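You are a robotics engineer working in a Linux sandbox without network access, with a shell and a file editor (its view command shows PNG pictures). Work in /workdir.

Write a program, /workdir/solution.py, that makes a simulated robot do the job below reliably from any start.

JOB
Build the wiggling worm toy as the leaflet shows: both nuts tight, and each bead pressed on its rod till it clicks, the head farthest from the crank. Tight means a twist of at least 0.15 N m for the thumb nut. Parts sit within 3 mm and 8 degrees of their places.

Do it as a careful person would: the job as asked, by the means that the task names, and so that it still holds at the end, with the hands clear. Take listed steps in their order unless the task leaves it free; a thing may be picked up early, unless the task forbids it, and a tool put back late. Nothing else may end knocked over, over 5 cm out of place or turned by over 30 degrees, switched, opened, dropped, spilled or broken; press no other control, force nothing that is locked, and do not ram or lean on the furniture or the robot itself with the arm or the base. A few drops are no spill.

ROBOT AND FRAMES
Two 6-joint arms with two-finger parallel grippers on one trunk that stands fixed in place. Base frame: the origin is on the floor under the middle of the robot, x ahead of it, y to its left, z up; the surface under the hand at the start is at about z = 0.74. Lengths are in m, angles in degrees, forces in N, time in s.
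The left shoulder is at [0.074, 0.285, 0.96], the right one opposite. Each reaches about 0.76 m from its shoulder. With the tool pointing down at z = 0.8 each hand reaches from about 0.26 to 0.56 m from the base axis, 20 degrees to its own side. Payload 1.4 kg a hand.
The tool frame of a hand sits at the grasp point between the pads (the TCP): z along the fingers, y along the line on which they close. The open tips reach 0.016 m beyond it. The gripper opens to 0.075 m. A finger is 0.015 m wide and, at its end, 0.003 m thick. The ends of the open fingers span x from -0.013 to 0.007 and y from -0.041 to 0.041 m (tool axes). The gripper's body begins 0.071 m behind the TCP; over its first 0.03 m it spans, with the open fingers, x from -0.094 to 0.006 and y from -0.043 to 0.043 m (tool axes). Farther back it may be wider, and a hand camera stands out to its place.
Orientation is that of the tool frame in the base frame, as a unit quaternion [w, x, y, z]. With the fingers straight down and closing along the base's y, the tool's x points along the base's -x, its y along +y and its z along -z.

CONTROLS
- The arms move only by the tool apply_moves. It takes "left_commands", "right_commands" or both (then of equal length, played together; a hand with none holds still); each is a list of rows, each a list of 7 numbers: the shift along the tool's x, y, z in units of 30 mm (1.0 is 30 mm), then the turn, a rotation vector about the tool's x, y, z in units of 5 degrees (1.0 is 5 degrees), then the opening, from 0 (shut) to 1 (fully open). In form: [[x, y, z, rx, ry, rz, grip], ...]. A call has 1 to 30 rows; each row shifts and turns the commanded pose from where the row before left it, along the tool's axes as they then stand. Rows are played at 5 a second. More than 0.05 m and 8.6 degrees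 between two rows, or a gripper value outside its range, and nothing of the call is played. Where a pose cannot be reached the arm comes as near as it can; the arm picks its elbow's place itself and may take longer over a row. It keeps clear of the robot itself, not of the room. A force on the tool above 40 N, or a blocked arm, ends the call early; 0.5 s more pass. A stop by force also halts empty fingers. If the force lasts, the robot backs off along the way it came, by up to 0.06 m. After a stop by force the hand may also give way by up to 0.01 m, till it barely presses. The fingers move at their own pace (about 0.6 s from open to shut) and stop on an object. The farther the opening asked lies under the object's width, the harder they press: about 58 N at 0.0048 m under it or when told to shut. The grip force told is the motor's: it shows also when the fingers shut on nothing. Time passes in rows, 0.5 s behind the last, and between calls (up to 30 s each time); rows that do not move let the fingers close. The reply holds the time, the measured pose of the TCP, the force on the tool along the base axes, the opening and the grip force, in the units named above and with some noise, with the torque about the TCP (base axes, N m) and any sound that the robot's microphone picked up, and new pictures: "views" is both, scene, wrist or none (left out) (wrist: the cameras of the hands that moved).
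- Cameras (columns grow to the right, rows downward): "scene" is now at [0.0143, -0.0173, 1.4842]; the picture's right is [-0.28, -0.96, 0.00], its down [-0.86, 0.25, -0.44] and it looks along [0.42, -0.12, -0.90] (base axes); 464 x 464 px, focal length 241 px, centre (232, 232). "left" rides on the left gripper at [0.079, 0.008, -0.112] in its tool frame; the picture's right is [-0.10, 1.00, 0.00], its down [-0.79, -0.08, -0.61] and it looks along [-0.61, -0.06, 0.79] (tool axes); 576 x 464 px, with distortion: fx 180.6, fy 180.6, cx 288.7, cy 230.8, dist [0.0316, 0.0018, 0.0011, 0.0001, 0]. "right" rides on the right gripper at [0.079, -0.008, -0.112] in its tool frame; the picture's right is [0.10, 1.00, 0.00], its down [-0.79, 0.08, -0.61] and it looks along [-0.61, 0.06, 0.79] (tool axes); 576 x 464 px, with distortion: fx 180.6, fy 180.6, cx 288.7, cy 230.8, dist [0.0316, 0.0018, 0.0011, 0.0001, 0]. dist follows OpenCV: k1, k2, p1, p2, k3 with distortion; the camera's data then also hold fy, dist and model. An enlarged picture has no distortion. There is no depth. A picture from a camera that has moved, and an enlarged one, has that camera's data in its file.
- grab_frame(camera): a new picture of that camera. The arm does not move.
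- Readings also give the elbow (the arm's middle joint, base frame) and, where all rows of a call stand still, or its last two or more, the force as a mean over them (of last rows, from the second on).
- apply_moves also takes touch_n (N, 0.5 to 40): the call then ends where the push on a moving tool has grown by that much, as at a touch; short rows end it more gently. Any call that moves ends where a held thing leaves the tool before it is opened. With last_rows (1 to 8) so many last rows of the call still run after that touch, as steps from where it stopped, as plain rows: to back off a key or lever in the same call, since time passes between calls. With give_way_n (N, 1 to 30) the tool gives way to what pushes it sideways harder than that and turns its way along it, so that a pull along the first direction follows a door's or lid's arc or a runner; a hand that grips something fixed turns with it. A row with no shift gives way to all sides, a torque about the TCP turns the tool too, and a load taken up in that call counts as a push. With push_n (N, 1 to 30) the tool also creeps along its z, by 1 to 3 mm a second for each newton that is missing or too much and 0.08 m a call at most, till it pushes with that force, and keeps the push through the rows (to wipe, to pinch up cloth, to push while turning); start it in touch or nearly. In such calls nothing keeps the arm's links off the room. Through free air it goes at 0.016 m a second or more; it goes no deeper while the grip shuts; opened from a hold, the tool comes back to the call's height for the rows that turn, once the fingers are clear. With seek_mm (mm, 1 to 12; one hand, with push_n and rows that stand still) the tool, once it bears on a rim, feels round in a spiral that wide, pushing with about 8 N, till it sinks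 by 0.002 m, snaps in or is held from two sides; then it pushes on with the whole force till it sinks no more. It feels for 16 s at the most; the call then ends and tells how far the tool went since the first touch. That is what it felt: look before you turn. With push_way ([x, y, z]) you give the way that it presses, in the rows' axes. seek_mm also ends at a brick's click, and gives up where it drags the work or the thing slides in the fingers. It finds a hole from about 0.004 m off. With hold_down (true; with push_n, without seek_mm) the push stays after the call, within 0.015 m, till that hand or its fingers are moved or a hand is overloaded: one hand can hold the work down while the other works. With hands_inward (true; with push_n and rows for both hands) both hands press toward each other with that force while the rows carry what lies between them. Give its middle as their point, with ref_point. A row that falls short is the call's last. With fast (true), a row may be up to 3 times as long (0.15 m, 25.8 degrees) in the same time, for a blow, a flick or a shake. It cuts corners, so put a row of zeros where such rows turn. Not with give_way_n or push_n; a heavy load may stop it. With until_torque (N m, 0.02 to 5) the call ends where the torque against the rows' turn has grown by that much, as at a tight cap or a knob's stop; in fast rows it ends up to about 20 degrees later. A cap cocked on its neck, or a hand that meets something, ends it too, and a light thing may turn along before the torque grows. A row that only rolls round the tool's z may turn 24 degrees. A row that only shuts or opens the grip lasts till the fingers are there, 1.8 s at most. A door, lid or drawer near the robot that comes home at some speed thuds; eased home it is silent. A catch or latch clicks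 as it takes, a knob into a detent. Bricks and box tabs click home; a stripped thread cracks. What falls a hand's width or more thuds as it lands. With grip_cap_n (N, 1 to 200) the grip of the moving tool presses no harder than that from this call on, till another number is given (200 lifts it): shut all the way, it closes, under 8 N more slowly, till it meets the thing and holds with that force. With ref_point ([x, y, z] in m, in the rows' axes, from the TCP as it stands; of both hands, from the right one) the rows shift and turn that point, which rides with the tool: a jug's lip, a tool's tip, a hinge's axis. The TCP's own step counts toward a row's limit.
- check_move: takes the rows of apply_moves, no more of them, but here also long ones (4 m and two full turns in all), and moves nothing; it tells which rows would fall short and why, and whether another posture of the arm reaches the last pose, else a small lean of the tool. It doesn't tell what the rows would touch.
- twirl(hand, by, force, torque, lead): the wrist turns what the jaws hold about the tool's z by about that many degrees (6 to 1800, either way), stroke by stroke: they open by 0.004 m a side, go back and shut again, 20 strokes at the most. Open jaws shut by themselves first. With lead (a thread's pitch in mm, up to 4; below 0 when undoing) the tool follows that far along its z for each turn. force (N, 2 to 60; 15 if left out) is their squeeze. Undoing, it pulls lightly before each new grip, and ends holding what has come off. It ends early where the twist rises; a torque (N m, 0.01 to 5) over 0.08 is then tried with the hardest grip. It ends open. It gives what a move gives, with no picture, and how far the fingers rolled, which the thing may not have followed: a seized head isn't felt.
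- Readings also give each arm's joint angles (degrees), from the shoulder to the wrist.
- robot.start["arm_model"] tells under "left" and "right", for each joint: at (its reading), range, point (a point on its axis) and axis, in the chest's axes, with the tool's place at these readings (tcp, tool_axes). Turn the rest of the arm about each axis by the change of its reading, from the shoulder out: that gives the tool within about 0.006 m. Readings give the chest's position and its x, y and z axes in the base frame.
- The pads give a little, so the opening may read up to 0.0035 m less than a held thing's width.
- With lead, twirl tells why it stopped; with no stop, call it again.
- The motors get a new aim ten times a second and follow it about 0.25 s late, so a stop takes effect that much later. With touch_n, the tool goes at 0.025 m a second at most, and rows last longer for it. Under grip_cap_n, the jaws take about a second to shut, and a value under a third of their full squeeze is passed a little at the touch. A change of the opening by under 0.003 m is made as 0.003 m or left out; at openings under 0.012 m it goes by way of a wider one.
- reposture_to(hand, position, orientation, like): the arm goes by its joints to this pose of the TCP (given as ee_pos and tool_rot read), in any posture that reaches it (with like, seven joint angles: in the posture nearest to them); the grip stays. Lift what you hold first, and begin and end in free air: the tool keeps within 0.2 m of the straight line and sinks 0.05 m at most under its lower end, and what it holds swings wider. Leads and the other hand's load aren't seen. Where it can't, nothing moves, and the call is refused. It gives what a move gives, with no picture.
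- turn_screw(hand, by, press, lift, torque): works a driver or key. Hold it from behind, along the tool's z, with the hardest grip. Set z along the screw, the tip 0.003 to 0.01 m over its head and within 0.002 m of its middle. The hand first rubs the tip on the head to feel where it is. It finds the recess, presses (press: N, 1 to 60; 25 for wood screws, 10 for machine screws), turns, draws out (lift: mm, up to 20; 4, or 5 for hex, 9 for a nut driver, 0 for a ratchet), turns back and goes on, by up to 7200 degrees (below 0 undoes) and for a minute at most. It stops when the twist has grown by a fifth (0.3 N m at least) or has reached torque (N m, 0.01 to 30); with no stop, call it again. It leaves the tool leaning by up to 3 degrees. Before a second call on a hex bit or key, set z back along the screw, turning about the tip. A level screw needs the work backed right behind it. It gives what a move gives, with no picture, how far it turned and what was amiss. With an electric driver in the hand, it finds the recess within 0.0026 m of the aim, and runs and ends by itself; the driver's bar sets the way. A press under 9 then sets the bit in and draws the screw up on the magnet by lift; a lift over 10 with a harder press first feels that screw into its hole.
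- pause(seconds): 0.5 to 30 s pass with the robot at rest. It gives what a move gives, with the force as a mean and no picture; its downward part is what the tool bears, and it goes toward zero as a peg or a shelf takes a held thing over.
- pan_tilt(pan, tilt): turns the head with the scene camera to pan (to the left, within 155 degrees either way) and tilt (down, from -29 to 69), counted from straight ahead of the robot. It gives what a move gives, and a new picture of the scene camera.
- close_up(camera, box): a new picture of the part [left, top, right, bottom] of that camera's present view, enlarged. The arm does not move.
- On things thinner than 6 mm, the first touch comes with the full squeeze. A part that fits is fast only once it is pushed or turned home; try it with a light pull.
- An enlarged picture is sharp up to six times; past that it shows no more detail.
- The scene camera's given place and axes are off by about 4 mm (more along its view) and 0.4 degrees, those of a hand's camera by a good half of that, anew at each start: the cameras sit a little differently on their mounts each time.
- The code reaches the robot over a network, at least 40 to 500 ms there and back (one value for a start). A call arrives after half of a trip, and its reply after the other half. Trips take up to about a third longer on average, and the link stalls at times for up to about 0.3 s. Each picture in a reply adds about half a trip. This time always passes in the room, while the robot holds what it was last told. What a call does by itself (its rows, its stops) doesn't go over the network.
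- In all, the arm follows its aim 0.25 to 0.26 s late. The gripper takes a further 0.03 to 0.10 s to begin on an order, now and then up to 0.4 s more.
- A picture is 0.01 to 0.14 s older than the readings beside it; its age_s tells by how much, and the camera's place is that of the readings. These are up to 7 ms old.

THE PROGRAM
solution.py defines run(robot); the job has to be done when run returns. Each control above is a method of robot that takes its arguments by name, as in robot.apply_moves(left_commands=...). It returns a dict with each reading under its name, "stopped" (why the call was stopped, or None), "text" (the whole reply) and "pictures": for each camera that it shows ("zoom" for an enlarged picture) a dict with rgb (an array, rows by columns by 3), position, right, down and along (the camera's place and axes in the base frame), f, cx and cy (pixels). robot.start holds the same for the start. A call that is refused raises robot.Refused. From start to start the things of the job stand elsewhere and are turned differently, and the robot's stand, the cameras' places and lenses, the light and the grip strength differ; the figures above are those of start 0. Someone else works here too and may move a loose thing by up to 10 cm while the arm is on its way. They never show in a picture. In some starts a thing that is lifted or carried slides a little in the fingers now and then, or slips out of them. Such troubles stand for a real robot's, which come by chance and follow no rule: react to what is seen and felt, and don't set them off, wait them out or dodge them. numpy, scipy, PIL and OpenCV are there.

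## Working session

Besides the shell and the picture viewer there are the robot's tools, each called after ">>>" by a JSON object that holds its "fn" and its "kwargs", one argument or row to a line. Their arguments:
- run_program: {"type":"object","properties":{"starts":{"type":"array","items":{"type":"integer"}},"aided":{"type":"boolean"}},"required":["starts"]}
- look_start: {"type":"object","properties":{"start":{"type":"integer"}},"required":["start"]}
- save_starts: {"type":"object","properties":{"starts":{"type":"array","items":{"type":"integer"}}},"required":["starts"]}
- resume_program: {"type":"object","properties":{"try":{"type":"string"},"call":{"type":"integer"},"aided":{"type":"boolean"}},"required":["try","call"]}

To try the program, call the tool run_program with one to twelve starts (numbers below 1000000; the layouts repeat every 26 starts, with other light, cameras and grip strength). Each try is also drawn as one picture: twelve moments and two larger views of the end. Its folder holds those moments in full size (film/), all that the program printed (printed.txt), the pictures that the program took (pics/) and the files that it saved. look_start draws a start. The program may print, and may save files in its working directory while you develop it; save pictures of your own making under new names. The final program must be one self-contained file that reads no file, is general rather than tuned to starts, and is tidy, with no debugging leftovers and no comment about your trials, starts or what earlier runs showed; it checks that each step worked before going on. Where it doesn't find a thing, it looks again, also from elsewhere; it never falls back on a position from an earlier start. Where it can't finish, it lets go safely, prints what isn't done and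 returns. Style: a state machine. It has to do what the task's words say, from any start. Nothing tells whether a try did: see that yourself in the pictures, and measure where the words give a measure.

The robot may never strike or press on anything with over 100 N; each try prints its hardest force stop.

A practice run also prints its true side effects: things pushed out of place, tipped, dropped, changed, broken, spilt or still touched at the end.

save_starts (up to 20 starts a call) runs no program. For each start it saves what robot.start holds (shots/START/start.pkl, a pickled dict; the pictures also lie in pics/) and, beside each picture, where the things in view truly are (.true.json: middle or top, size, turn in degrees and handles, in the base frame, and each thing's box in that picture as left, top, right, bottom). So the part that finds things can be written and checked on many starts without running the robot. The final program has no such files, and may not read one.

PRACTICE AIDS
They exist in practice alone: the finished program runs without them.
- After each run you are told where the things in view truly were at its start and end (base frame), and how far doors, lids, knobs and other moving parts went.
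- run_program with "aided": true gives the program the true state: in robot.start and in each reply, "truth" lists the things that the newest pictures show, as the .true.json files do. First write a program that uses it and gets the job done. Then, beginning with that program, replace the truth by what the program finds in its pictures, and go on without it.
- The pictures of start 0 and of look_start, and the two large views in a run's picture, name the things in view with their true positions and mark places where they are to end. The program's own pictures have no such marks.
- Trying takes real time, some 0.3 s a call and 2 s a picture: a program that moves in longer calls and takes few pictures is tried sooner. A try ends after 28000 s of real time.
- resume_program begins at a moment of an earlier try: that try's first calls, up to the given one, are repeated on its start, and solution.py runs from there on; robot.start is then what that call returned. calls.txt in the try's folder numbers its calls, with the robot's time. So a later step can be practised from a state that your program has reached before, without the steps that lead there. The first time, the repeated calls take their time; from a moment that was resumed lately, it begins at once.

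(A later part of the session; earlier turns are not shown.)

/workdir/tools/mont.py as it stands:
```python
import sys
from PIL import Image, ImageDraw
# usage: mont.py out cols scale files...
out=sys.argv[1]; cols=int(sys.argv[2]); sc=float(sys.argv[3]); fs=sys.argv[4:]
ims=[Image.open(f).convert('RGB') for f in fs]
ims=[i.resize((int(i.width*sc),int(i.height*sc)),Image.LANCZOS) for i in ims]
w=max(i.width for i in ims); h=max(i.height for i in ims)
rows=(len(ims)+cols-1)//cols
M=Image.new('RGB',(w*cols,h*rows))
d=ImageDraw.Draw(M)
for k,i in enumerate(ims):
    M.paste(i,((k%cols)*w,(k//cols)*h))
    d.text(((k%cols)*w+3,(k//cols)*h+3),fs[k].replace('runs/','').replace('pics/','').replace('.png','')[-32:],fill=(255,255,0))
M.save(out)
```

View /workdir/v/a.png

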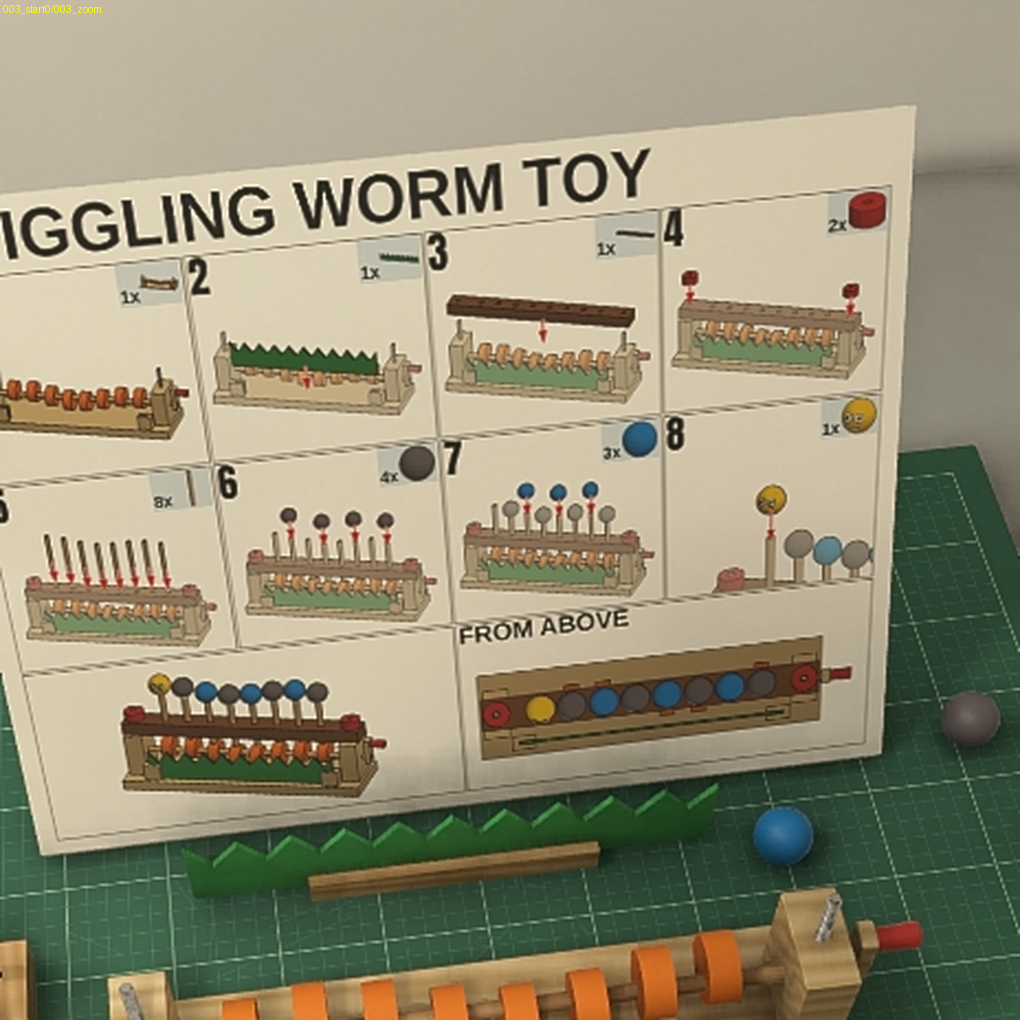

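View /workdir/v/b.png

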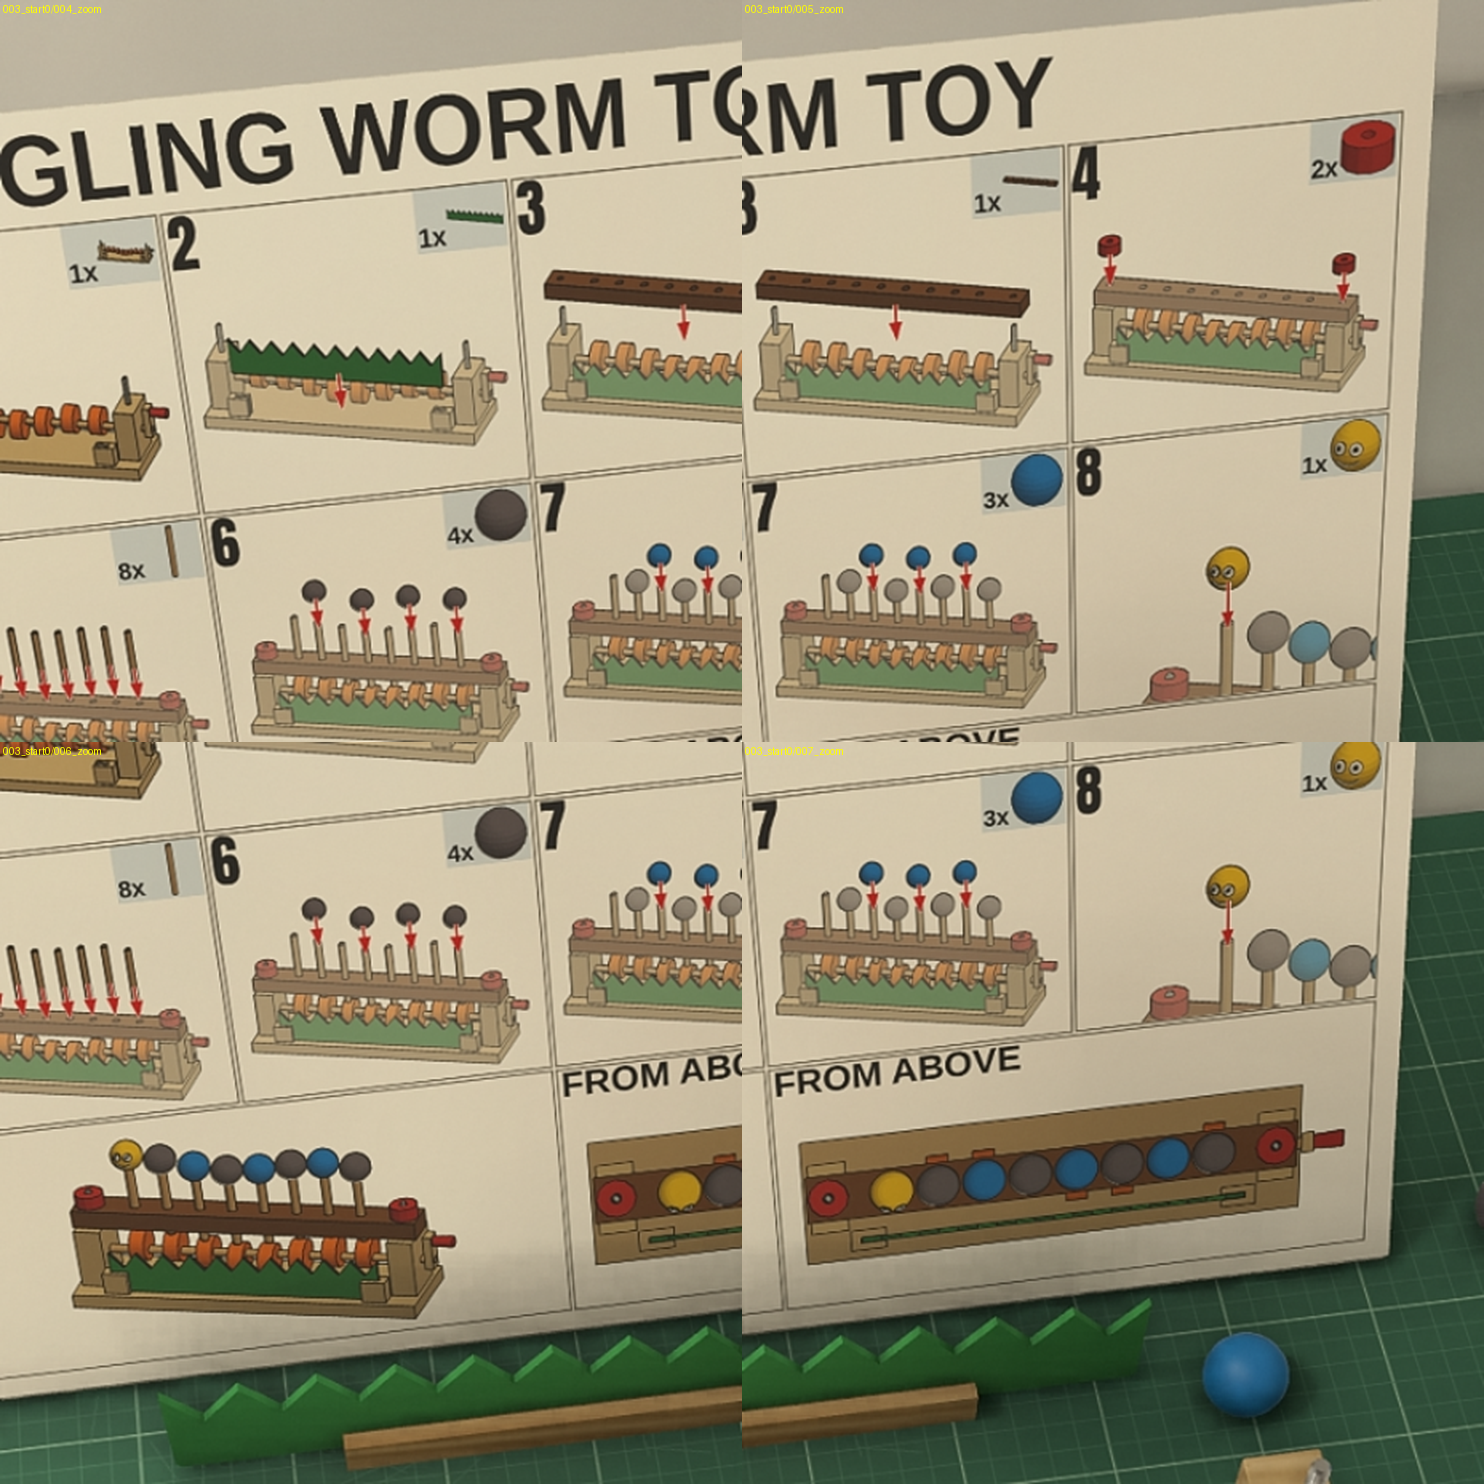

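View /workdir/v/c.png

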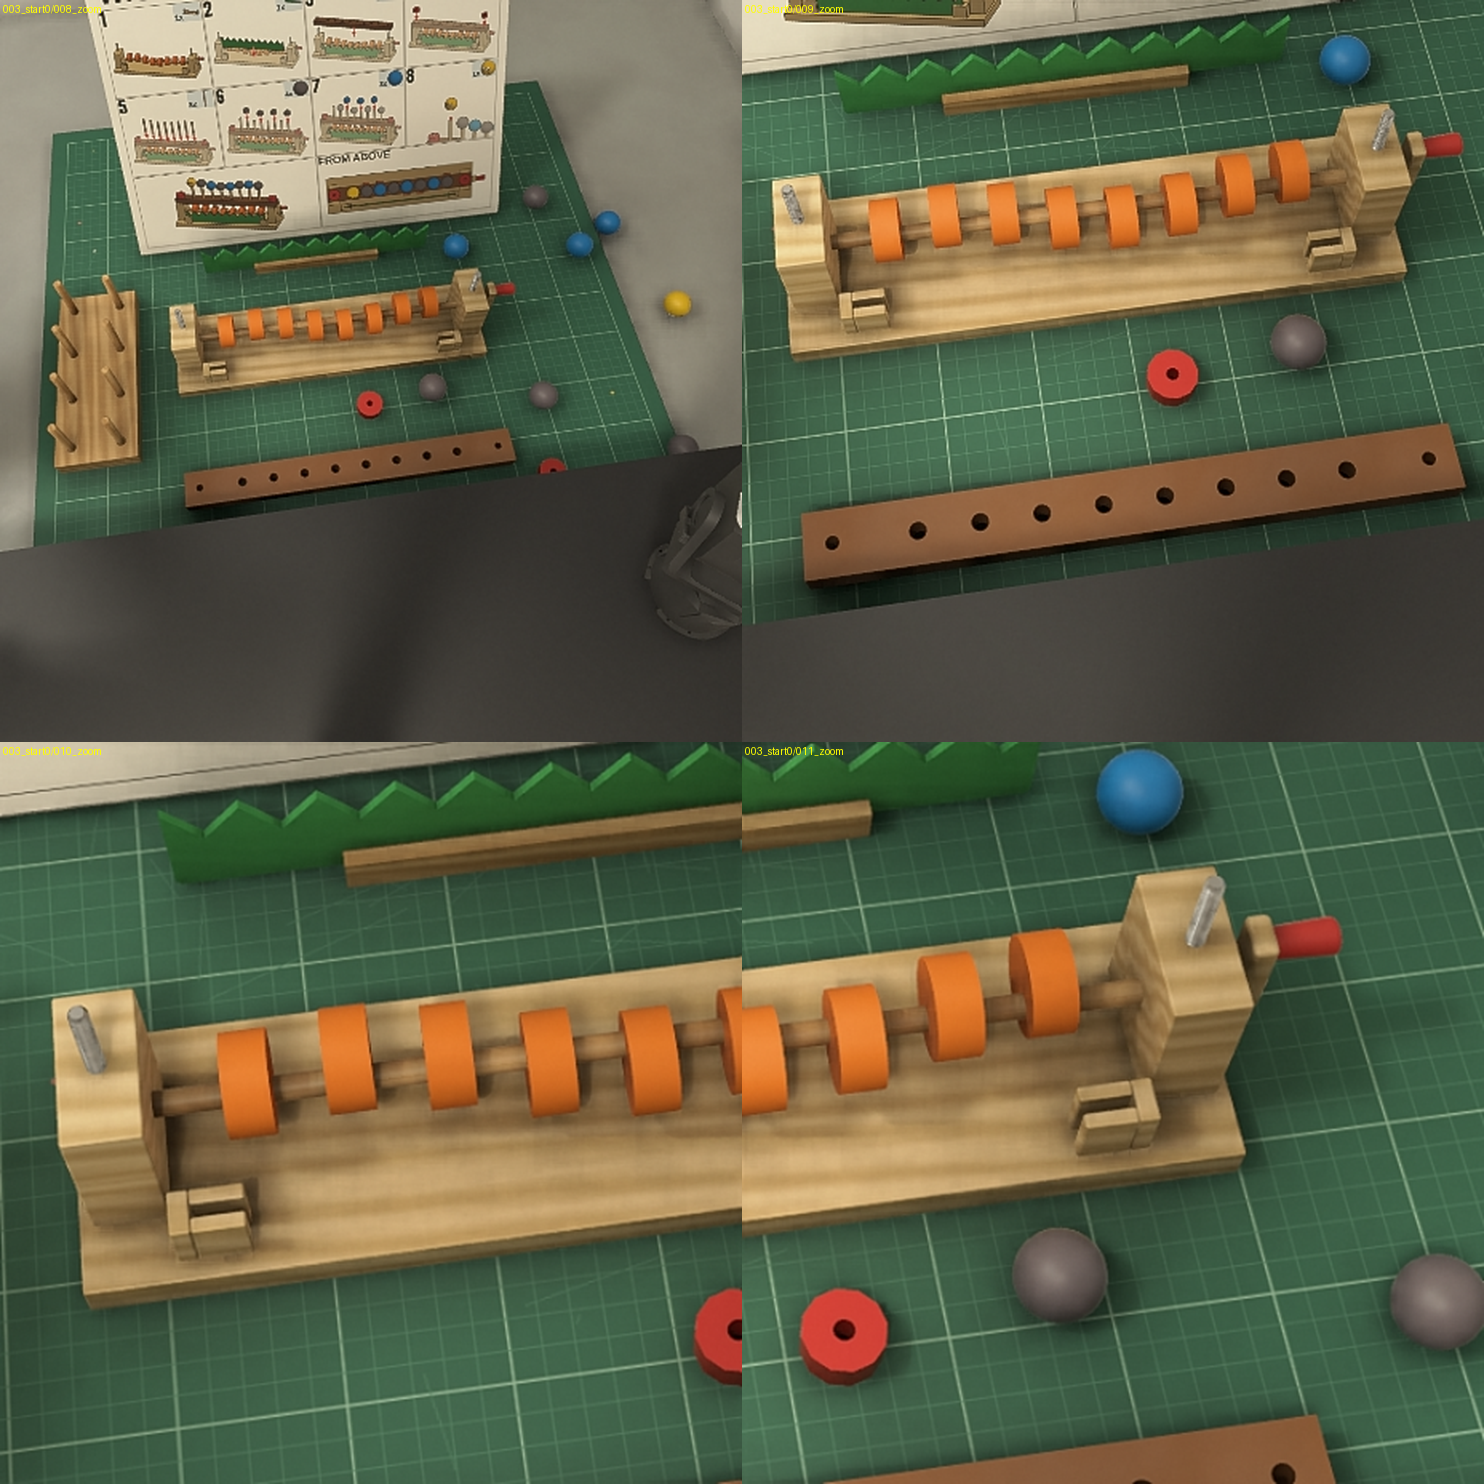

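```bash
cd /workdir; cat > tools/truths.py <<'EOF'
import json,pickle
for s in range(26):
    seen={}
    for c in ['scene','right','left']:
        for t in json.load(open(f'shots/{s}/pics/000_{c}.true.json'))['things']:
            seen[(t['name'],tuple(t['centre']))]=t
    d=pickle.load(open(f'shots/{s}/start.pkl','rb'))
    print('== start',s,d['left_ee_pos'],d['right_ee_pos'],d['chest position'],d['head pan, tilt'])
    rods=[t for t in seen.values() if t['name']=='push rod']
    print('  rods',len(rods),rods[0]['centre'],rods[-1]['centre'],rods[0]['yaw'],rods[0]['size'],set(r['tilt'] for r in rods))
    print('  '+'; '.join(f"{t['name']} {t['centre']} y{t['yaw']:.0f} t{t['tilt']}"+(f" {t['size']}" if t['name'] in('guide bar','grass card') else '') for t in seen.values() if t['name']!='push rod'))
EOF
python3 tools/truths.py; python3 tools/mont.py v/a.png 4 0.85 $(for s in 1 2 3 4 5 6 7 8 9 10 11 12; do echo shots/$s/pics/000_scene.png; done)
```

```text
== start 0 [0.2731, 0.0269, 0.9789] [0.2925, -0.2634, 0.9765] [-0.0001, 0.0001, 0.96] [-16.0, 63.8]
  rods 8 [0.27, 0.204, 0.791] [0.42, 0.156, 0.791] -90.0 [0.008, 0.008, 0.085] {0}
  guide bar [0.215, -0.063, 0.758] y-90 t0 [0.32, 0.032, 0.018]; grass card [0.46, -0.063, 0.773] y-90 t0 [0.252, 0.003, 0.043]; thumb nut [0.277, -0.093, 0.755] y32 t0; thumb nut [0.184, -0.257, 0.755] y-65 t0; head bead [0.346, -0.449, 0.753] y133 t116; body bead [0.261, -0.27, 0.762] y123 t0; body bead [0.43, -0.363, 0.762] y-90 t0; body bead [0.285, -0.16, 0.762] y21 t0
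== start 1 [0.2944, 0.4073, 0.9746] [0.3178, -0.2323, 1.0063] [-0.0001, 0.0, 0.96] [-7.6, 57.4]
  rods 8 [0.42, 0.154, 0.791] [0.57, 0.106, 0.791] -90.0 [0.008, 0.008, 0.085] {0}
  guide bar [0.364, -0.057, 0.758] y88 t0 [0.32, 0.032, 0.018]; grass card [0.61, -0.113, 0.773] y-90 t0 [0.252, 0.003, 0.043]; thumb nut [0.428, -0.23, 0.755] y-89 t0; thumb nut [0.307, -0.227, 0.752] y-8 t28; head bead [0.607, -0.423, 0.762] y87 t0; body bead [0.421, -0.121, 0.762] y-6 t0; body bead [0.668, -0.415, 0.762] y-148 t0; body bead [0.406, -0.303, 0.762] y-75 t0
== start 2 [0.2895, 0.4204, 0.9758] [0.279, -0.1837, 1.0181] [-0.0001, -0.0, 0.96] [-15.7, 65.8]
  rods 8 [0.37, 0.204, 0.791] [0.52, 0.156, 0.791] -90.0 [0.008, 0.008, 0.085] {0}
  guide bar [0.315, -0.063, 0.758] y-90 t0 [0.32, 0.032, 0.018]; grass card [0.56, -0.063, 0.773] y-90 t0 [0.252, 0.003, 0.043]; thumb nut [0.257, 0.048, 0.752] y-163 t29; thumb nut [0.252, -0.164, 0.746] y134 t0; head bead [0.575, -0.445, 0.753] y-39 t142; body bead [0.279, -0.302, 0.762] y29 t0; body bead [0.53, -0.363, 0.762] y-90 t0; body bead [0.363, -0.223, 0.762] y-81 t0
== start 3 [0.2985, 0.3995, 0.9739] [0.3238, -0.2247, 0.9768] [-0.0, -0.0001, 0.9599] [-22.5, 55.9]
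  rods 8 [0.42, 0.154, 0.791] [0.57, 0.106, 0.791] -90.0 [0.008, 0.008, 0.085] {0}
  guide bar [0.365, -0.113, 0.758] y-90 t0 [0.32, 0.032, 0.018]; grass card [0.61, -0.113, 0.773] y-90 t0 [0.252, 0.003, 0.043]; thumb nut [0.307, -0.144, 0.752] y114 t28; thumb nut [0.412, -0.302, 0.755] y-62 t0; head bead [0.567, -0.435, 0.762] y17 t0; body bead [0.35, -0.339, 0.762] y-157 t0; body bead [0.622, -0.413, 0.762] y-77 t0; body bead [0.326, -0.407, 0.762] y-161 t0
== start 4 [0.3089, 0.124, 0.9769] [0.3185, -0.1004, 0.9762] [-0.0001, 0.0001, 0.9601] [-1.1, 59.9]
  rods 8 [0.42, 0.304, 0.791] [0.57, 0.256, 0.791] -90.0 [0.008, 0.008, 0.085] {0}
  guide bar [0.306, 0.125, 0.755] y-90 t23 [0.32, 0.032, 0.018]; grass card [0.61, 0.037, 0.773] y-90 t0 [0.252, 0.003, 0.043]; thumb nut [0.427, -0.027, 0.755] y-107 t0; thumb nut [0.357, -0.099, 0.755] y82 t0; head bead [0.553, -0.309, 0.753] y-49 t0; body bead [0.423, 0.044, 0.762] y-41 t0; body bead [0.58, -0.263, 0.762] y-90 t0; body bead [0.403, -0.222, 0.762] y77 t0
== start 5 [0.2673, 0.0595, 0.9773] [0.3236, -0.2281, 0.9772] [0.0, 0.0001, 0.96] [-13.3, 60.9]
  rods 8 [0.37, 0.204, 0.791] [0.52, 0.156, 0.791] -90.0 [0.008, 0.008, 0.085] {0}
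  guide bar [0.293, -0.073, 0.758] y-91 t0 [0.32, 0.032, 0.018]; grass card [0.56, -0.063, 0.773] y-90 t0 [0.252, 0.003, 0.043]; thumb nut [0.344, -0.023, 0.755] y165 t0; thumb nut [0.345, -0.264, 0.755] y78 t0; head bead [0.338, -0.372, 0.762] y135 t0; body bead [0.369, -0.161, 0.762] y84 t0; body bead [0.53, -0.363, 0.762] y-90 t0; body bead [0.606, -0.351, 0.762] y35 t0
== start 6 [0.295, 0.4066, 0.9741] [0.3017, -0.2537, 0.9767] [0.0, -0.0, 0.9598] [-13.2, 60.8]
  rods 8 [0.42, 0.154, 0.791] [0.57, 0.106, 0.791] -90.0 [0.008, 0.008, 0.085] {0}
  guide bar [0.353, -0.019, 0.758] y89 t0 [0.32, 0.032, 0.018]; grass card [0.61, -0.113, 0.773] y-90 t0 [0.252, 0.003, 0.043]; thumb nut [0.32, -0.22, 0.755] y172 t0; thumb nut [0.433, -0.054, 0.755] y30 t0; head bead [0.632, -0.485, 0.753] y-167 t116; body bead [0.334, -0.313, 0.762] y-31 t0; body bead [0.43, -0.134, 0.762] y-114 t0; body bead [0.354, -0.44, 0.762] y141 t0
== start 7 [0.3167, 0.1093, 0.9763] [0.2956, -0.1541, 0.9767] [0.0001, -0.0002, 0.96] [-8.2, 61.5]
  rods 8 [0.37, 0.254, 0.791] [0.52, 0.206, 0.791] -90.0 [0.008, 0.008, 0.085] {0}
  guide bar [0.315, -0.013, 0.758] y-90 t0 [0.32, 0.032, 0.018]; grass card [0.56, -0.013, 0.773] y-90 t0 [0.252, 0.003, 0.043]; thumb nut [0.26, -0.038, 0.753] y81 t38; thumb nut [0.259, 0.01, 0.753] y126 t37; head bead [0.612, -0.358, 0.754] y-116 t11; body bead [0.36, -0.267, 0.762] y64 t0; body bead [0.547, -0.316, 0.762] y-109 t0; body bead [0.287, -0.228, 0.762] y58 t0
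== start 8 [0.2564, 0.4727, 1.0201] [0.264, -0.0778, 1.0231] [0.0, -0.0001, 0.9599] [-4.5, 58.7]
  rods 8 [0.32, 0.304, 0.791] [0.47, 0.256, 0.791] -90.0 [0.008, 0.008, 0.085] {0}
  guide bar [0.265, 0.094, 0.758] y-93 t0 [0.32, 0.032, 0.018]; grass card [0.51, 0.037, 0.773] y-90 t0 [0.252, 0.003, 0.043]; thumb nut [0.209, 0.084, 0.753] y101 t36; thumb nut [0.276, -0.137, 0.755] y62 t0; head bead [0.222, -0.357, 0.753] y164 t116; body bead [0.59, -0.22, 0.762] y-93 t0; body bead [0.48, -0.263, 0.762] y-90 t0; body bead [0.196, -0.195, 0.753] y111 t0
== start 9 [0.2889, 0.4231, 0.9752] [0.2769, -0.1868, 1.0246] [0.0, 0.0001, 0.9601] [-12.7, 58.5]
  rods 8 [0.47, 0.204, 0.791] [0.62, 0.156, 0.791] -90.0 [0.008, 0.008, 0.085] {0}
  guide bar [0.415, -0.063, 0.758] y-90 t0 [0.32, 0.032, 0.018]; grass card [0.66, -0.063, 0.773] y-90 t0 [0.252, 0.003, 0.043]; thumb nut [0.48, -0.048, 0.755] y-168 t0; thumb nut [0.357, -0.084, 0.752] y-154 t28; head bead [0.561, -0.465, 0.753] y171 t80; body bead [0.462, -0.331, 0.762] y-93 t0; body bead [0.63, -0.363, 0.762] y-90 t0; body bead [0.352, -0.231, 0.753] y53 t0
== start 10 [0.2981, 0.4014, 0.9751] [0.3226, -0.2226, 0.977] [0.0, 0.0001, 0.96] [-11.5, 62.7]
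  rods 8 [0.42, 0.154, 0.791] [0.57, 0.106, 0.791] -90.0 [0.008, 0.008, 0.085] {0}
  guide bar [0.34, -0.07, 0.758] y79 t0 [0.32, 0.032, 0.018]; grass card [0.61, -0.113, 0.773] y-90 t0 [0.252, 0.003, 0.043]; thumb nut [0.423, -0.068, 0.755] y90 t0; thumb nut [0.423, -0.023, 0.755] y86 t0; head bead [0.515, -0.413, 0.762] y-90 t0; body bead [0.33, -0.387, 0.762] y161 t0; body bead [0.598, -0.412, 0.762] y-143 t0; body bead [0.319, -0.3, 0.762] y-65 t0
== start 11 [0.2649, 0.0623, 0.9772] [0.3055, -0.2494, 1.0321] [0.0002, -0.0, 0.9601] [-16.3, 64.5]
  rods 8 [0.32, 0.204, 0.791] [0.47, 0.156, 0.791] -90.0 [0.008, 0.008, 0.085] {0}
  guide bar [0.231, 0.019, 0.758] y-98 t0 [0.32, 0.032, 0.018]; grass card [0.51, -0.063, 0.773] y-90 t0 [0.252, 0.003, 0.043]; thumb nut [0.387, -0.252, 0.755] y-86 t0; thumb nut [0.208, -0.219, 0.752] y79 t32; head bead [0.415, -0.363, 0.762] y-90 t0; body bead [0.234, -0.357, 0.762] y15 t0; body bead [0.48, -0.363, 0.762] y-90 t0; body bead [0.336, -0.313, 0.762] y-148 t0
== start 12 [0.289, 0.4208, 0.9743] [0.3277, -0.2198, 0.9768] [0.0001, 0.0001, 0.9598] [-13.7, 65.4]
  rods 8 [0.42, 0.204, 0.791] [0.57, 0.156, 0.791] -90.0 [0.008, 0.008, 0.085] {0}
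  guide bar [0.365, -0.063, 0.758] y-90 t0 [0.32, 0.032, 0.018]; grass card [0.61, -0.063, 0.773] y-90 t0 [0.252, 0.003, 0.043]; thumb nut [0.432, -0.183, 0.755] y19 t0; thumb nut [0.421, 0.033, 0.755] y-139 t0; body bead [0.472, -0.353, 0.762] y-37 t0; body bead [0.679, -0.364, 0.762] y81 t0; body bead [0.331, -0.303, 0.762] y-13 t0; body bead [0.321, -0.392, 0.762] y-66 t0
== start 13 [0.243, 0.4839, 0.9756] [0.2546, -0.096, 1.0238] [-0.0, -0.0001, 0.9601] [9.0, 53.4]
  rods 8 [0.42, 0.354, 0.791] [0.57, 0.306, 0.791] -90.0 [0.008, 0.008, 0.085] {0}
  guide bar [0.365, 0.087, 0.758] y-90 t0 [0.32, 0.032, 0.018]; grass card [0.61, 0.087, 0.773] y-90 t0 [0.252, 0.003, 0.043]; thumb nut [0.422, 0.142, 0.755] y-82 t0; thumb nut [0.335, -0.176, 0.755] y-22 t0; head bead [0.523, -0.261, 0.753] y-144 t0; body bead [0.413, 0.059, 0.762] y121 t0; body bead [0.58, -0.213, 0.762] y-90 t0; body bead [0.446, -0.177, 0.762] y-127 t0
== start 14 [0.2729, 0.0135, 0.9774] [0.3144, -0.2381, 0.9769] [0.0001, -0.0001, 0.9599] [-23.0, 64.5]
  rods 8 [0.32, 0.154, 0.791] [0.47, 0.106, 0.791] -90.0 [0.008, 0.008, 0.085] {0}
  guide bar [0.26, -0.009, 0.758] y88 t0 [0.32, 0.032, 0.018]; grass card [0.51, -0.113, 0.773] y-90 t0 [0.252, 0.003, 0.043]; thumb nut [0.207, -0.235, 0.752] y137 t29; thumb nut [0.321, -0.297, 0.755] y-166 t0; head bead [0.379, -0.412, 0.762] y-150 t0; body bead [0.389, -0.32, 0.762] y60 t0; body bead [0.48, -0.413, 0.762] y-90 t0; body bead [0.321, -0.079, 0.762] y-108 t0
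== start 15 [0.3113, 0.1169, 0.9772] [0.296, -0.1545, 0.9772] [0.0002, -0.0, 0.96] [0.3, 64.9]
  rods 8 [0.32, 0.304, 0.791] [0.47, 0.256, 0.791] -90.0 [0.008, 0.008, 0.085] {0}
  guide bar [0.265, 0.037, 0.758] y-90 t0 [0.32, 0.032, 0.018]; grass card [0.51, 0.037, 0.773] y-90 t0 [0.252, 0.003, 0.043]; thumb nut [0.321, -0.122, 0.755] y-49 t0; thumb nut [0.331, -0.06, 0.755] y-43 t0; head bead [0.407, -0.286, 0.762] y0 t0; body bead [0.216, -0.072, 0.762] y99 t0; body bead [0.527, -0.269, 0.762] y-2 t0; body bead [0.37, -0.237, 0.762] y35 t0
== start 16 [0.3426, 0.198, 0.9766] [0.2985, -0.1494, 0.9769] [0.0, 0.0, 0.96] [-1.5, 64.5]
  rods 8 [0.32, 0.304, 0.791] [0.47, 0.256, 0.791] -90.0 [0.008, 0.008, 0.085] {0}
  guide bar [0.265, 0.037, 0.758] y-90 t0 [0.32, 0.032, 0.018]; grass card [0.51, 0.037, 0.773] y-90 t0 [0.252, 0.003, 0.043]; thumb nut [0.207, 0.048, 0.752] y-116 t29; thumb nut [0.412, -0.213, 0.755] y-91 t0; head bead [0.457, -0.328, 0.753] y-79 t116; body bead [0.23, -0.215, 0.762] y33 t0; body bead [0.542, -0.266, 0.762] y-177 t0; body bead [0.378, -0.16, 0.762] y72 t0
== start 17 [0.2913, 0.4203, 0.9756] [0.3399, -0.1988, 0.9765] [0.0, 0.0002, 0.9599] [-10.6, 51.7]
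  rods 8 [0.42, 0.204, 0.791] [0.57, 0.156, 0.791] -90.0 [0.008, 0.008, 0.085] {0}
  guide bar [0.365, -0.063, 0.758] y-90 t0 [0.32, 0.032, 0.018]; grass card [0.61, -0.063, 0.773] y-90 t0 [0.252, 0.003, 0.043]; thumb nut [0.419, 0.04, 0.755] y-108 t0; thumb nut [0.41, -0.206, 0.755] y5 t0; head bead [0.457, -0.409, 0.753] y-133 t0; body bead [0.324, -0.26, 0.762] y131 t0; body bead [0.483, -0.256, 0.762] y172 t0; body bead [0.296, -0.362, 0.753] y8 t0
== start 18 [0.2754, 0.4442, 1.0115] [0.2482, -0.4801, 0.9757] [-0.0001, -0.0, 0.9601] [-0.8, 59.6]
  rods 8 [0.47, 0.254, 0.791] [0.62, 0.206, 0.791] -90.0 [0.008, 0.008, 0.085] {0}
  guide bar [0.415, -0.013, 0.758] y-90 t0 [0.32, 0.032, 0.018]; grass card [0.66, -0.013, 0.773] y-90 t0 [0.252, 0.003, 0.043]; thumb nut [0.352, 0.052, 0.746] y-23 t0; thumb nut [0.36, -0.098, 0.753] y34 t37; head bead [0.548, -0.394, 0.753] y140 t142; body bead [0.417, -0.212, 0.762] y149 t0; body bead [0.63, -0.313, 0.762] y-90 t0; body bead [0.481, -0.198, 0.762] y-126 t0
== start 19 [0.2922, 0.4187, 1.0083] [0.3533, -0.2594, 0.9767] [-0.0001, -0.0, 0.9601] [-10.0, 68.0]
  rods 8 [0.42, 0.204, 0.791] [0.57, 0.156, 0.791] -90.0 [0.008, 0.008, 0.085] {0}
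  guide bar [0.365, -0.063, 0.758] y-90 t0 [0.32, 0.032, 0.018]; grass card [0.61, -0.063, 0.773] y-90 t0 [0.252, 0.003, 0.043]; thumb nut [0.423, -0.018, 0.755] y90 t0; thumb nut [0.307, -0.046, 0.752] y-13 t30; head bead [0.512, -0.409, 0.753] y-119 t0; body bead [0.388, -0.328, 0.762] y-69 t0; body bead [0.609, -0.365, 0.762] y-113 t0; body bead [0.318, -0.136, 0.762] y-102 t0
== start 20 [0.2928, 0.1602, 0.9982] [0.3044, -0.1337, 0.9767] [0.0, -0.0, 0.9599] [-0.2, 64.0]
  rods 8 [0.32, 0.304, 0.791] [0.47, 0.256, 0.791] -90.0 [0.008, 0.008, 0.085] {0}
  guide bar [0.265, 0.037, 0.758] y-90 t0 [0.32, 0.032, 0.018]; grass card [0.51, 0.037, 0.773] y-90 t0 [0.252, 0.003, 0.043]; thumb nut [0.217, 0.034, 0.755] y-137 t0; thumb nut [0.201, -0.022, 0.746] y-69 t0; head bead [0.547, -0.282, 0.762] y136 t0; body bead [0.325, -0.014, 0.762] y167 t0; body bead [0.48, -0.263, 0.762] y-90 t0; body bead [0.406, -0.18, 0.762] y-70 t0
== start 21 [0.2874, 0.4252, 0.9761] [0.295, -0.1556, 1.0056] [-0.0, -0.0001, 0.96] [-13.8, 55.8]
  rods 8 [0.42, 0.204, 0.791] [0.57, 0.156, 0.791] -90.0 [0.008, 0.008, 0.085] {0}
  guide bar [0.365, -0.063, 0.758] y-90 t0 [0.32, 0.032, 0.018]; grass card [0.61, -0.063, 0.773] y-90 t0 [0.252, 0.003, 0.043]; thumb nut [0.309, -0.089, 0.753] y-167 t37; thumb nut [0.639, -0.336, 0.755] y-122 t0; head bead [0.628, -0.384, 0.762] y65 t0; body bead [0.418, -0.205, 0.762] y-166 t0; body bead [0.338, -0.352, 0.762] y-105 t0; body bead [0.385, -0.363, 0.762] y-90 t0
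== start 22 [0.283, 0.4306, 0.9744] [0.3494, -0.2306, 0.9769] [-0.0001, -0.0, 0.9598] [-12.2, 62.1]
  rods 8 [0.42, 0.204, 0.791] [0.57, 0.156, 0.791] -90.0 [0.008, 0.008, 0.085] {0}
  guide bar [0.34, 0.042, 0.758] y-84 t0 [0.32, 0.032, 0.018]; grass card [0.61, -0.063, 0.773] y-90 t0 [0.252, 0.003, 0.043]; thumb nut [0.349, -0.179, 0.755] y159 t0; thumb nut [0.431, -0.165, 0.755] y-93 t0; head bead [0.515, -0.363, 0.762] y-90 t0; body bead [0.434, -0.06, 0.762] y108 t0; body bead [0.58, -0.363, 0.762] y-90 t0; body bead [0.429, -0.248, 0.762] y-125 t0
== start 23 [0.3023, 0.3943, 0.9738] [0.3498, -0.2824, 0.977] [-0.0002, 0.0, 0.9601] [-8.5, 60.8]
  rods 8 [0.37, 0.154, 0.791] [0.52, 0.106, 0.791] -90.0 [0.008, 0.008, 0.085] {0}
  guide bar [0.315, -0.113, 0.758] y-90 t0 [0.32, 0.032, 0.018]; grass card [0.56, -0.113, 0.773] y-90 t0 [0.252, 0.003, 0.043]; thumb nut [0.367, -0.104, 0.755] y6 t0; thumb nut [0.269, -0.141, 0.755] y169 t0; head bead [0.345, -0.434, 0.762] y122 t0; body bead [0.436, -0.33, 0.762] y-138 t0; body bead [0.494, -0.418, 0.762] y50 t0; body bead [0.279, -0.319, 0.762] y-153 t0
== start 24 [0.314, 0.1134, 0.9772] [0.3087, -0.118, 0.9984] [-0.0001, -0.0001, 0.96] [3.2, 64.6]
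  rods 8 [0.32, 0.304, 0.791] [0.47, 0.256, 0.791] -90.0 [0.008, 0.008, 0.085] {0}
  guide bar [0.265, 0.037, 0.758] y-90 t0 [0.32, 0.032, 0.018]; grass card [0.51, 0.037, 0.773] y-90 t0 [0.252, 0.003, 0.043]; thumb nut [0.209, -0.023, 0.753] y-77 t38; thumb nut [0.311, -0.094, 0.755] y102 t0; head bead [0.556, -0.278, 0.762] y137 t0; body bead [0.326, -0.176, 0.762] y75 t0; body bead [0.48, -0.263, 0.762] y-90 t0; body bead [0.532, -0.228, 0.762] y90 t0
== start 25 [0.2642, 0.0678, 0.9773] [0.332, -0.213, 0.9767] [-0.0001, 0.0, 0.9599] [-7.3, 62.8]
  rods 8 [0.32, 0.254, 0.791] [0.47, 0.206, 0.791] -90.0 [0.008, 0.008, 0.085] {0}
  guide bar [0.265, -0.013, 0.758] y-90 t0 [0.32, 0.032, 0.018]; grass card [0.51, -0.013, 0.773] y-90 t0 [0.252, 0.003, 0.043]; thumb nut [0.208, 0.057, 0.752] y-77 t32; thumb nut [0.243, -0.209, 0.755] y153 t0; head bead [0.392, -0.376, 0.753] y-179 t142; body bead [0.314, -0.164, 0.762] y-29 t0; body bead [0.48, -0.313, 0.762] y-90 t0; body bead [0.253, -0.291, 0.762] y151 t0
```

View /workdir/v/a.png

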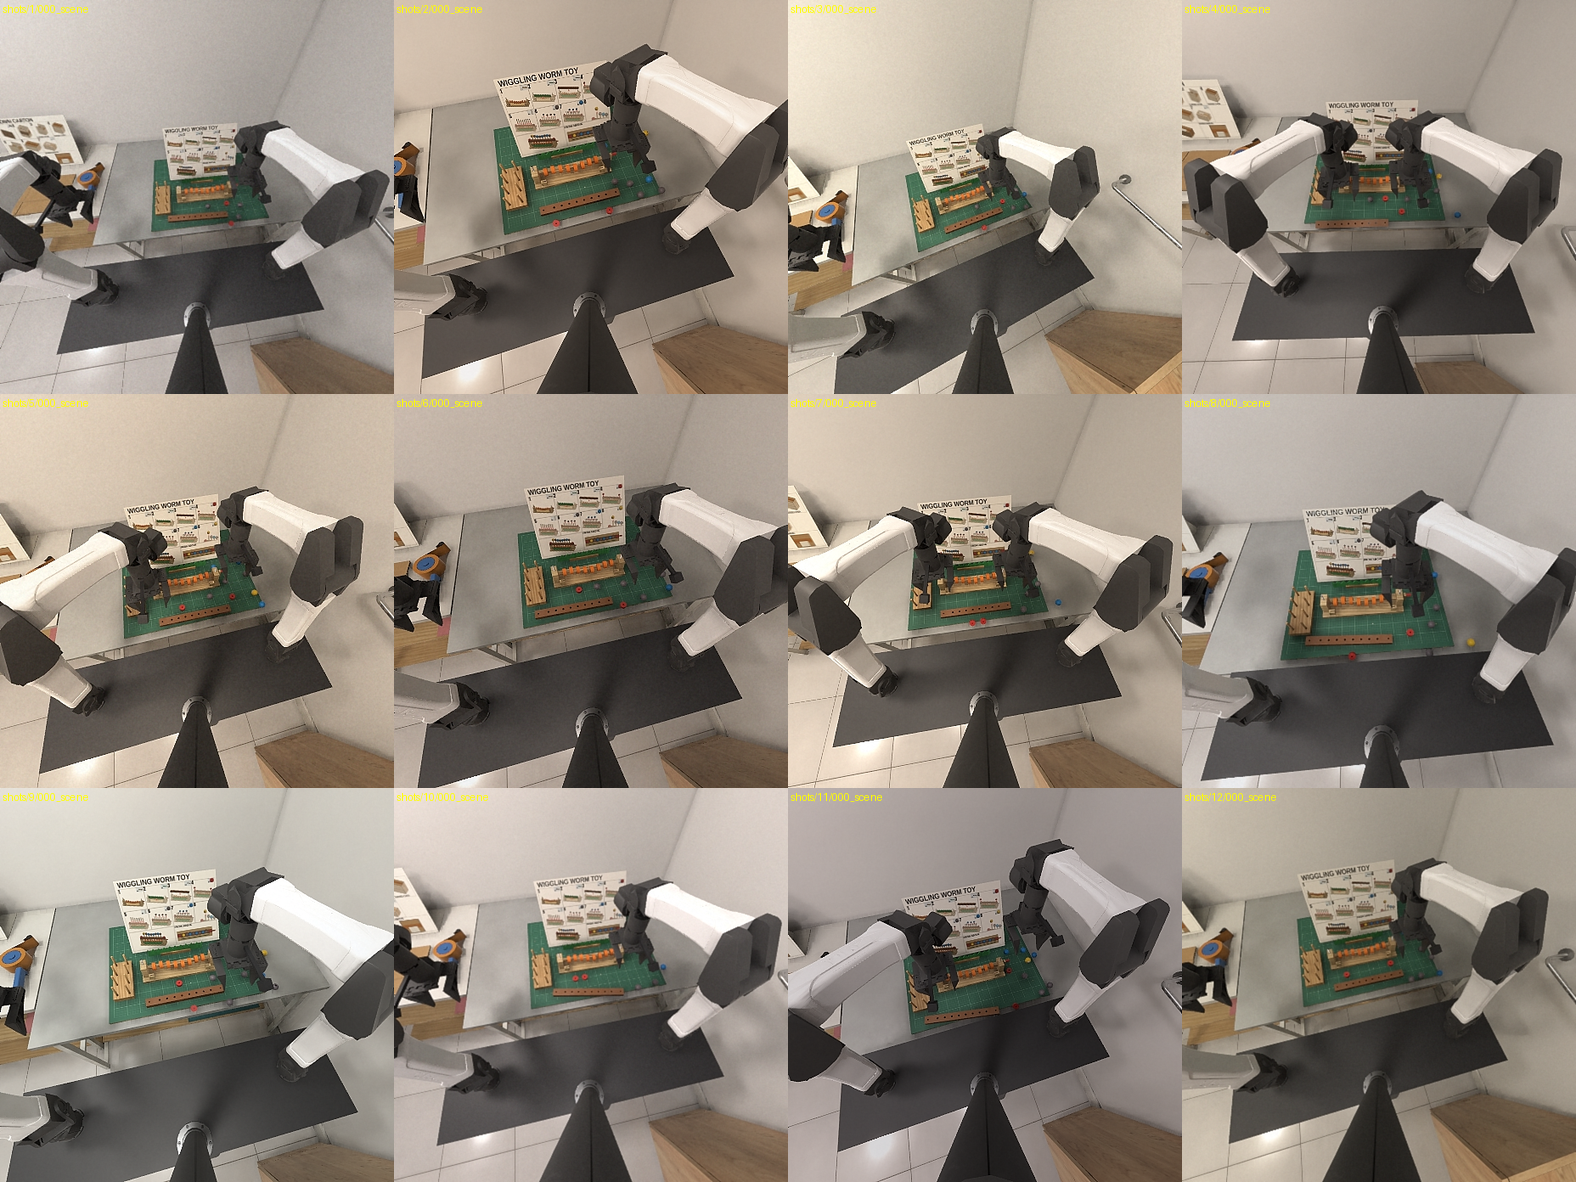

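```bash
cd /workdir; cat > tools/kin0.py <<'EOF'
import pickle,numpy as np
from scipy.spatial.transform import Rotation as Ro
np.set_printoptions(precision=4,suppress=True,linewidth=150)
for h in ['left','right']:
    Z=[]
    for s in range(26):
        d=pickle.load(open(f'shots/{s}/start.pkl','rb'))
        m=d['arm_model'][h]
        P=np.array(m['point']);A=np.array(m['axis']);at=np.radians(m['at'])
        tcp=np.array(m['tcp']);T=np.array(m['tool_axes'])
        tgt=np.radians([0,0,0,90,90,90,0])
        for j in [0,1,3,4,5,6]:
            R=Ro.from_rotvec(A[j]/np.linalg.norm(A[j])*(tgt[j]-at[j])).as_matrix()
            for k in range(j+1,7):
                P[k]=P[j]+R@(P[k]-P[j]);A[k]=R@A[k]
            tcp=P[j]+R@(tcp-P[j]);T=T@R.T
        Z.append(np.vstack([P,A,tcp,T]))
    Z=np.array(Z);print(h);print(np.hstack([Z.mean(0),Z.std(0)]))
for s in range(26):
    d=pickle.load(open(f'shots/{s}/start.pkl','rb'))
    o=[]
    for h in ['left','right']:
        p=d['pictures'][h]; q=d[h+'_tool_rot'];R=Ro.from_quat(q[1:]+q[:1]).as_matrix()
        o+=[R.T@(p['position']-d[h+'_ee_pos']),R.T@p['along'],p['f']]
    if s<12: print(s,d['pictures']['scene']['f'],*o,p['cx'],p['cy'],p['dist'][:2])
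EOF
python3 tools/kin0.py; python3 -c "import cv2,scipy,numpy;print(cv2.__version__,scipy.__version__,numpy.__version__)"; python3 -c "import matplotlib"; python3 -c "import mujoco"; which gcc g++
```

```text
left
[[ 0.06    0.3    -0.0409  0.      0.      0.    ]
 [ 0.08    0.3    -0.      0.      0.      0.    ]
 [ 0.08    0.3    -0.      0.      0.      0.    ]
 [ 0.08    0.3     0.264   0.      0.      0.    ]
 [ 0.325   0.3     0.324   0.      0.      0.    ]
 [ 0.3645  0.3     0.25    0.      0.      0.    ]
 [ 0.325   0.3     0.2147  0.      0.      0.    ]
 [ 0.      0.     -1.      0.      0.      0.    ]
 [-0.      1.      0.      0.      0.      0.    ]
 [ 0.      0.      0.      0.      0.      0.    ]
 [-0.      1.      0.      0.      0.      0.    ]
 [-0.      1.      0.      0.      0.      0.    ]
 [ 1.     -0.     -0.      0.      0.      0.0001]
 [-0.     -0.      1.      0.0001  0.0001  0.    ]
 [ 0.281   0.3     0.0837  0.      0.      0.    ]
 [-1.      0.     -0.      0.      0.0001  0.0001]
 [ 0.      1.      0.      0.0001  0.      0.0001]
 [ 0.      0.     -1.      0.0001  0.0001  0.    ]]
right
[[ 0.06   -0.3    -0.0409  0.      0.      0.    ]
 [ 0.08   -0.3    -0.      0.      0.      0.    ]
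 [ 0.08   -0.3    -0.      0.      0.      0.    ]
 [ 0.08   -0.3     0.264   0.      0.      0.    ]
 [ 0.325  -0.3     0.324   0.      0.      0.    ]
 [ 0.3645 -0.3     0.25    0.      0.      0.    ]
 [ 0.325  -0.3     0.2147  0.      0.      0.    ]
 [ 0.      0.      1.      0.      0.      0.    ]
 [ 0.      1.      0.      0.0001  0.      0.    ]
 [ 0.      0.      0.      0.      0.      0.    ]
 [ 0.      1.     -0.      0.0001  0.      0.    ]
 [ 0.      1.      0.      0.0001  0.      0.    ]
 [-1.      0.     -0.      0.      0.0001  0.0001]
 [ 0.     -0.     -1.      0.0001  0.0001  0.    ]
 [ 0.281  -0.3     0.0837  0.      0.      0.    ]
 [-1.     -0.     -0.      0.      0.0001  0.0001]
 [-0.      1.     -0.      0.0001  0.      0.0001]
 [ 0.     -0.     -1.      0.0001  0.0001  0.    ]]
0 241.3 [ 0.0799  0.009  -0.1116] [-0.6094 -0.061   0.7906] 180.6 [ 0.0794 -0.007  -0.1104] [-0.6093  0.0586  0.7908] 180.6 288.7 230.8 [0.0316 0.0018]
1 173.3 [ 0.08    0.009  -0.1114] [-0.6104 -0.0597  0.7899] 180.6 [ 0.0793 -0.0072 -0.1103] [-0.6087  0.0585  0.7912] 180.6 288.7 230.8 [0.0316 0.0018]
2 234.3 [ 0.0796  0.0088 -0.1116] [-0.6103 -0.06    0.7899] 180.6 [ 0.0796 -0.0071 -0.1103] [-0.61    0.0598  0.7901] 180.6 288.7 230.8 [0.0316 0.0018]
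3 179.6 [ 0.0802  0.0091 -0.1111] [-0.61   -0.0618  0.7899] 180.6 [ 0.0796 -0.007  -0.1101] [-0.6095  0.0584  0.7906] 180.6 288.7 230.8 [0.0316 0.0018]
4 205.3 [ 0.0802  0.0084 -0.1115] [-0.6095 -0.0596  0.7906] 180.6 [ 0.0798 -0.0069 -0.1106] [-0.6101  0.0601  0.7901] 180.6 288.7 230.8 [0.0316 0.0018]
5 202.8 [ 0.0797  0.0089 -0.1114] [-0.6086 -0.0589  0.7913] 180.6 [ 0.0799 -0.0074 -0.1105] [-0.6096  0.0604  0.7904] 180.6 288.7 230.8 [0.0316 0.0018]
6 226.7 [ 0.0801  0.0086 -0.1115] [-0.6091 -0.0581  0.7909] 180.6 [ 0.0797 -0.0071 -0.1104] [-0.6076  0.0598  0.792 ] 180.6 288.7 230.8 [0.0316 0.0018]
7 199.2 [ 0.0798  0.0091 -0.1117] [-0.6091 -0.0606  0.7908] 180.6 [ 0.0793 -0.0071 -0.1103] [-0.6096  0.0594  0.7905] 180.6 288.7 230.8 [0.0316 0.0018]
8 236.3 [ 0.0799  0.0088 -0.1114] [-0.6085 -0.0604  0.7912] 180.6 [ 0.0797 -0.0069 -0.1106] [-0.6082  0.0584  0.7916] 180.6 288.7 230.8 [0.0316 0.0018]
9 238.1 [ 0.0806  0.0091 -0.1114] [-0.6096 -0.0598  0.7905] 180.6 [ 0.0797 -0.0072 -0.1105] [-0.6082  0.0587  0.7915] 180.6 288.7 230.8 [0.0316 0.0018]
10 205.1 [ 0.0799  0.009  -0.1114] [-0.6096 -0.0594  0.7905] 180.6 [ 0.0795 -0.0068 -0.1102] [-0.6105  0.0595  0.7898] 180.6 288.7 230.8 [0.0316 0.0018]
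11 200.8 [ 0.0796  0.0089 -0.1116] [-0.6097 -0.0596  0.7903] 180.6 [ 0.0794 -0.0071 -0.1105] [-0.6091  0.059   0.7909] 180.6 288.7 230.8 [0.0316 0.0018]
4.12.0 1.16.1 2.3.5Traceback (most recent call last):
  File "<string>", line 1, in <module>
    import matplotlib
ModuleNotFoundError: No module named 'matplotlib'
which: no gcc in (/usr/local/sbin:/usr/local/bin:/usr/sbin:/usr/bin:/sbin:/bin)
which: no g++ in (/usr/local/sbin:/usr/local/bin:/usr/sbin:/usr/bin:/sbin:/bin)
```

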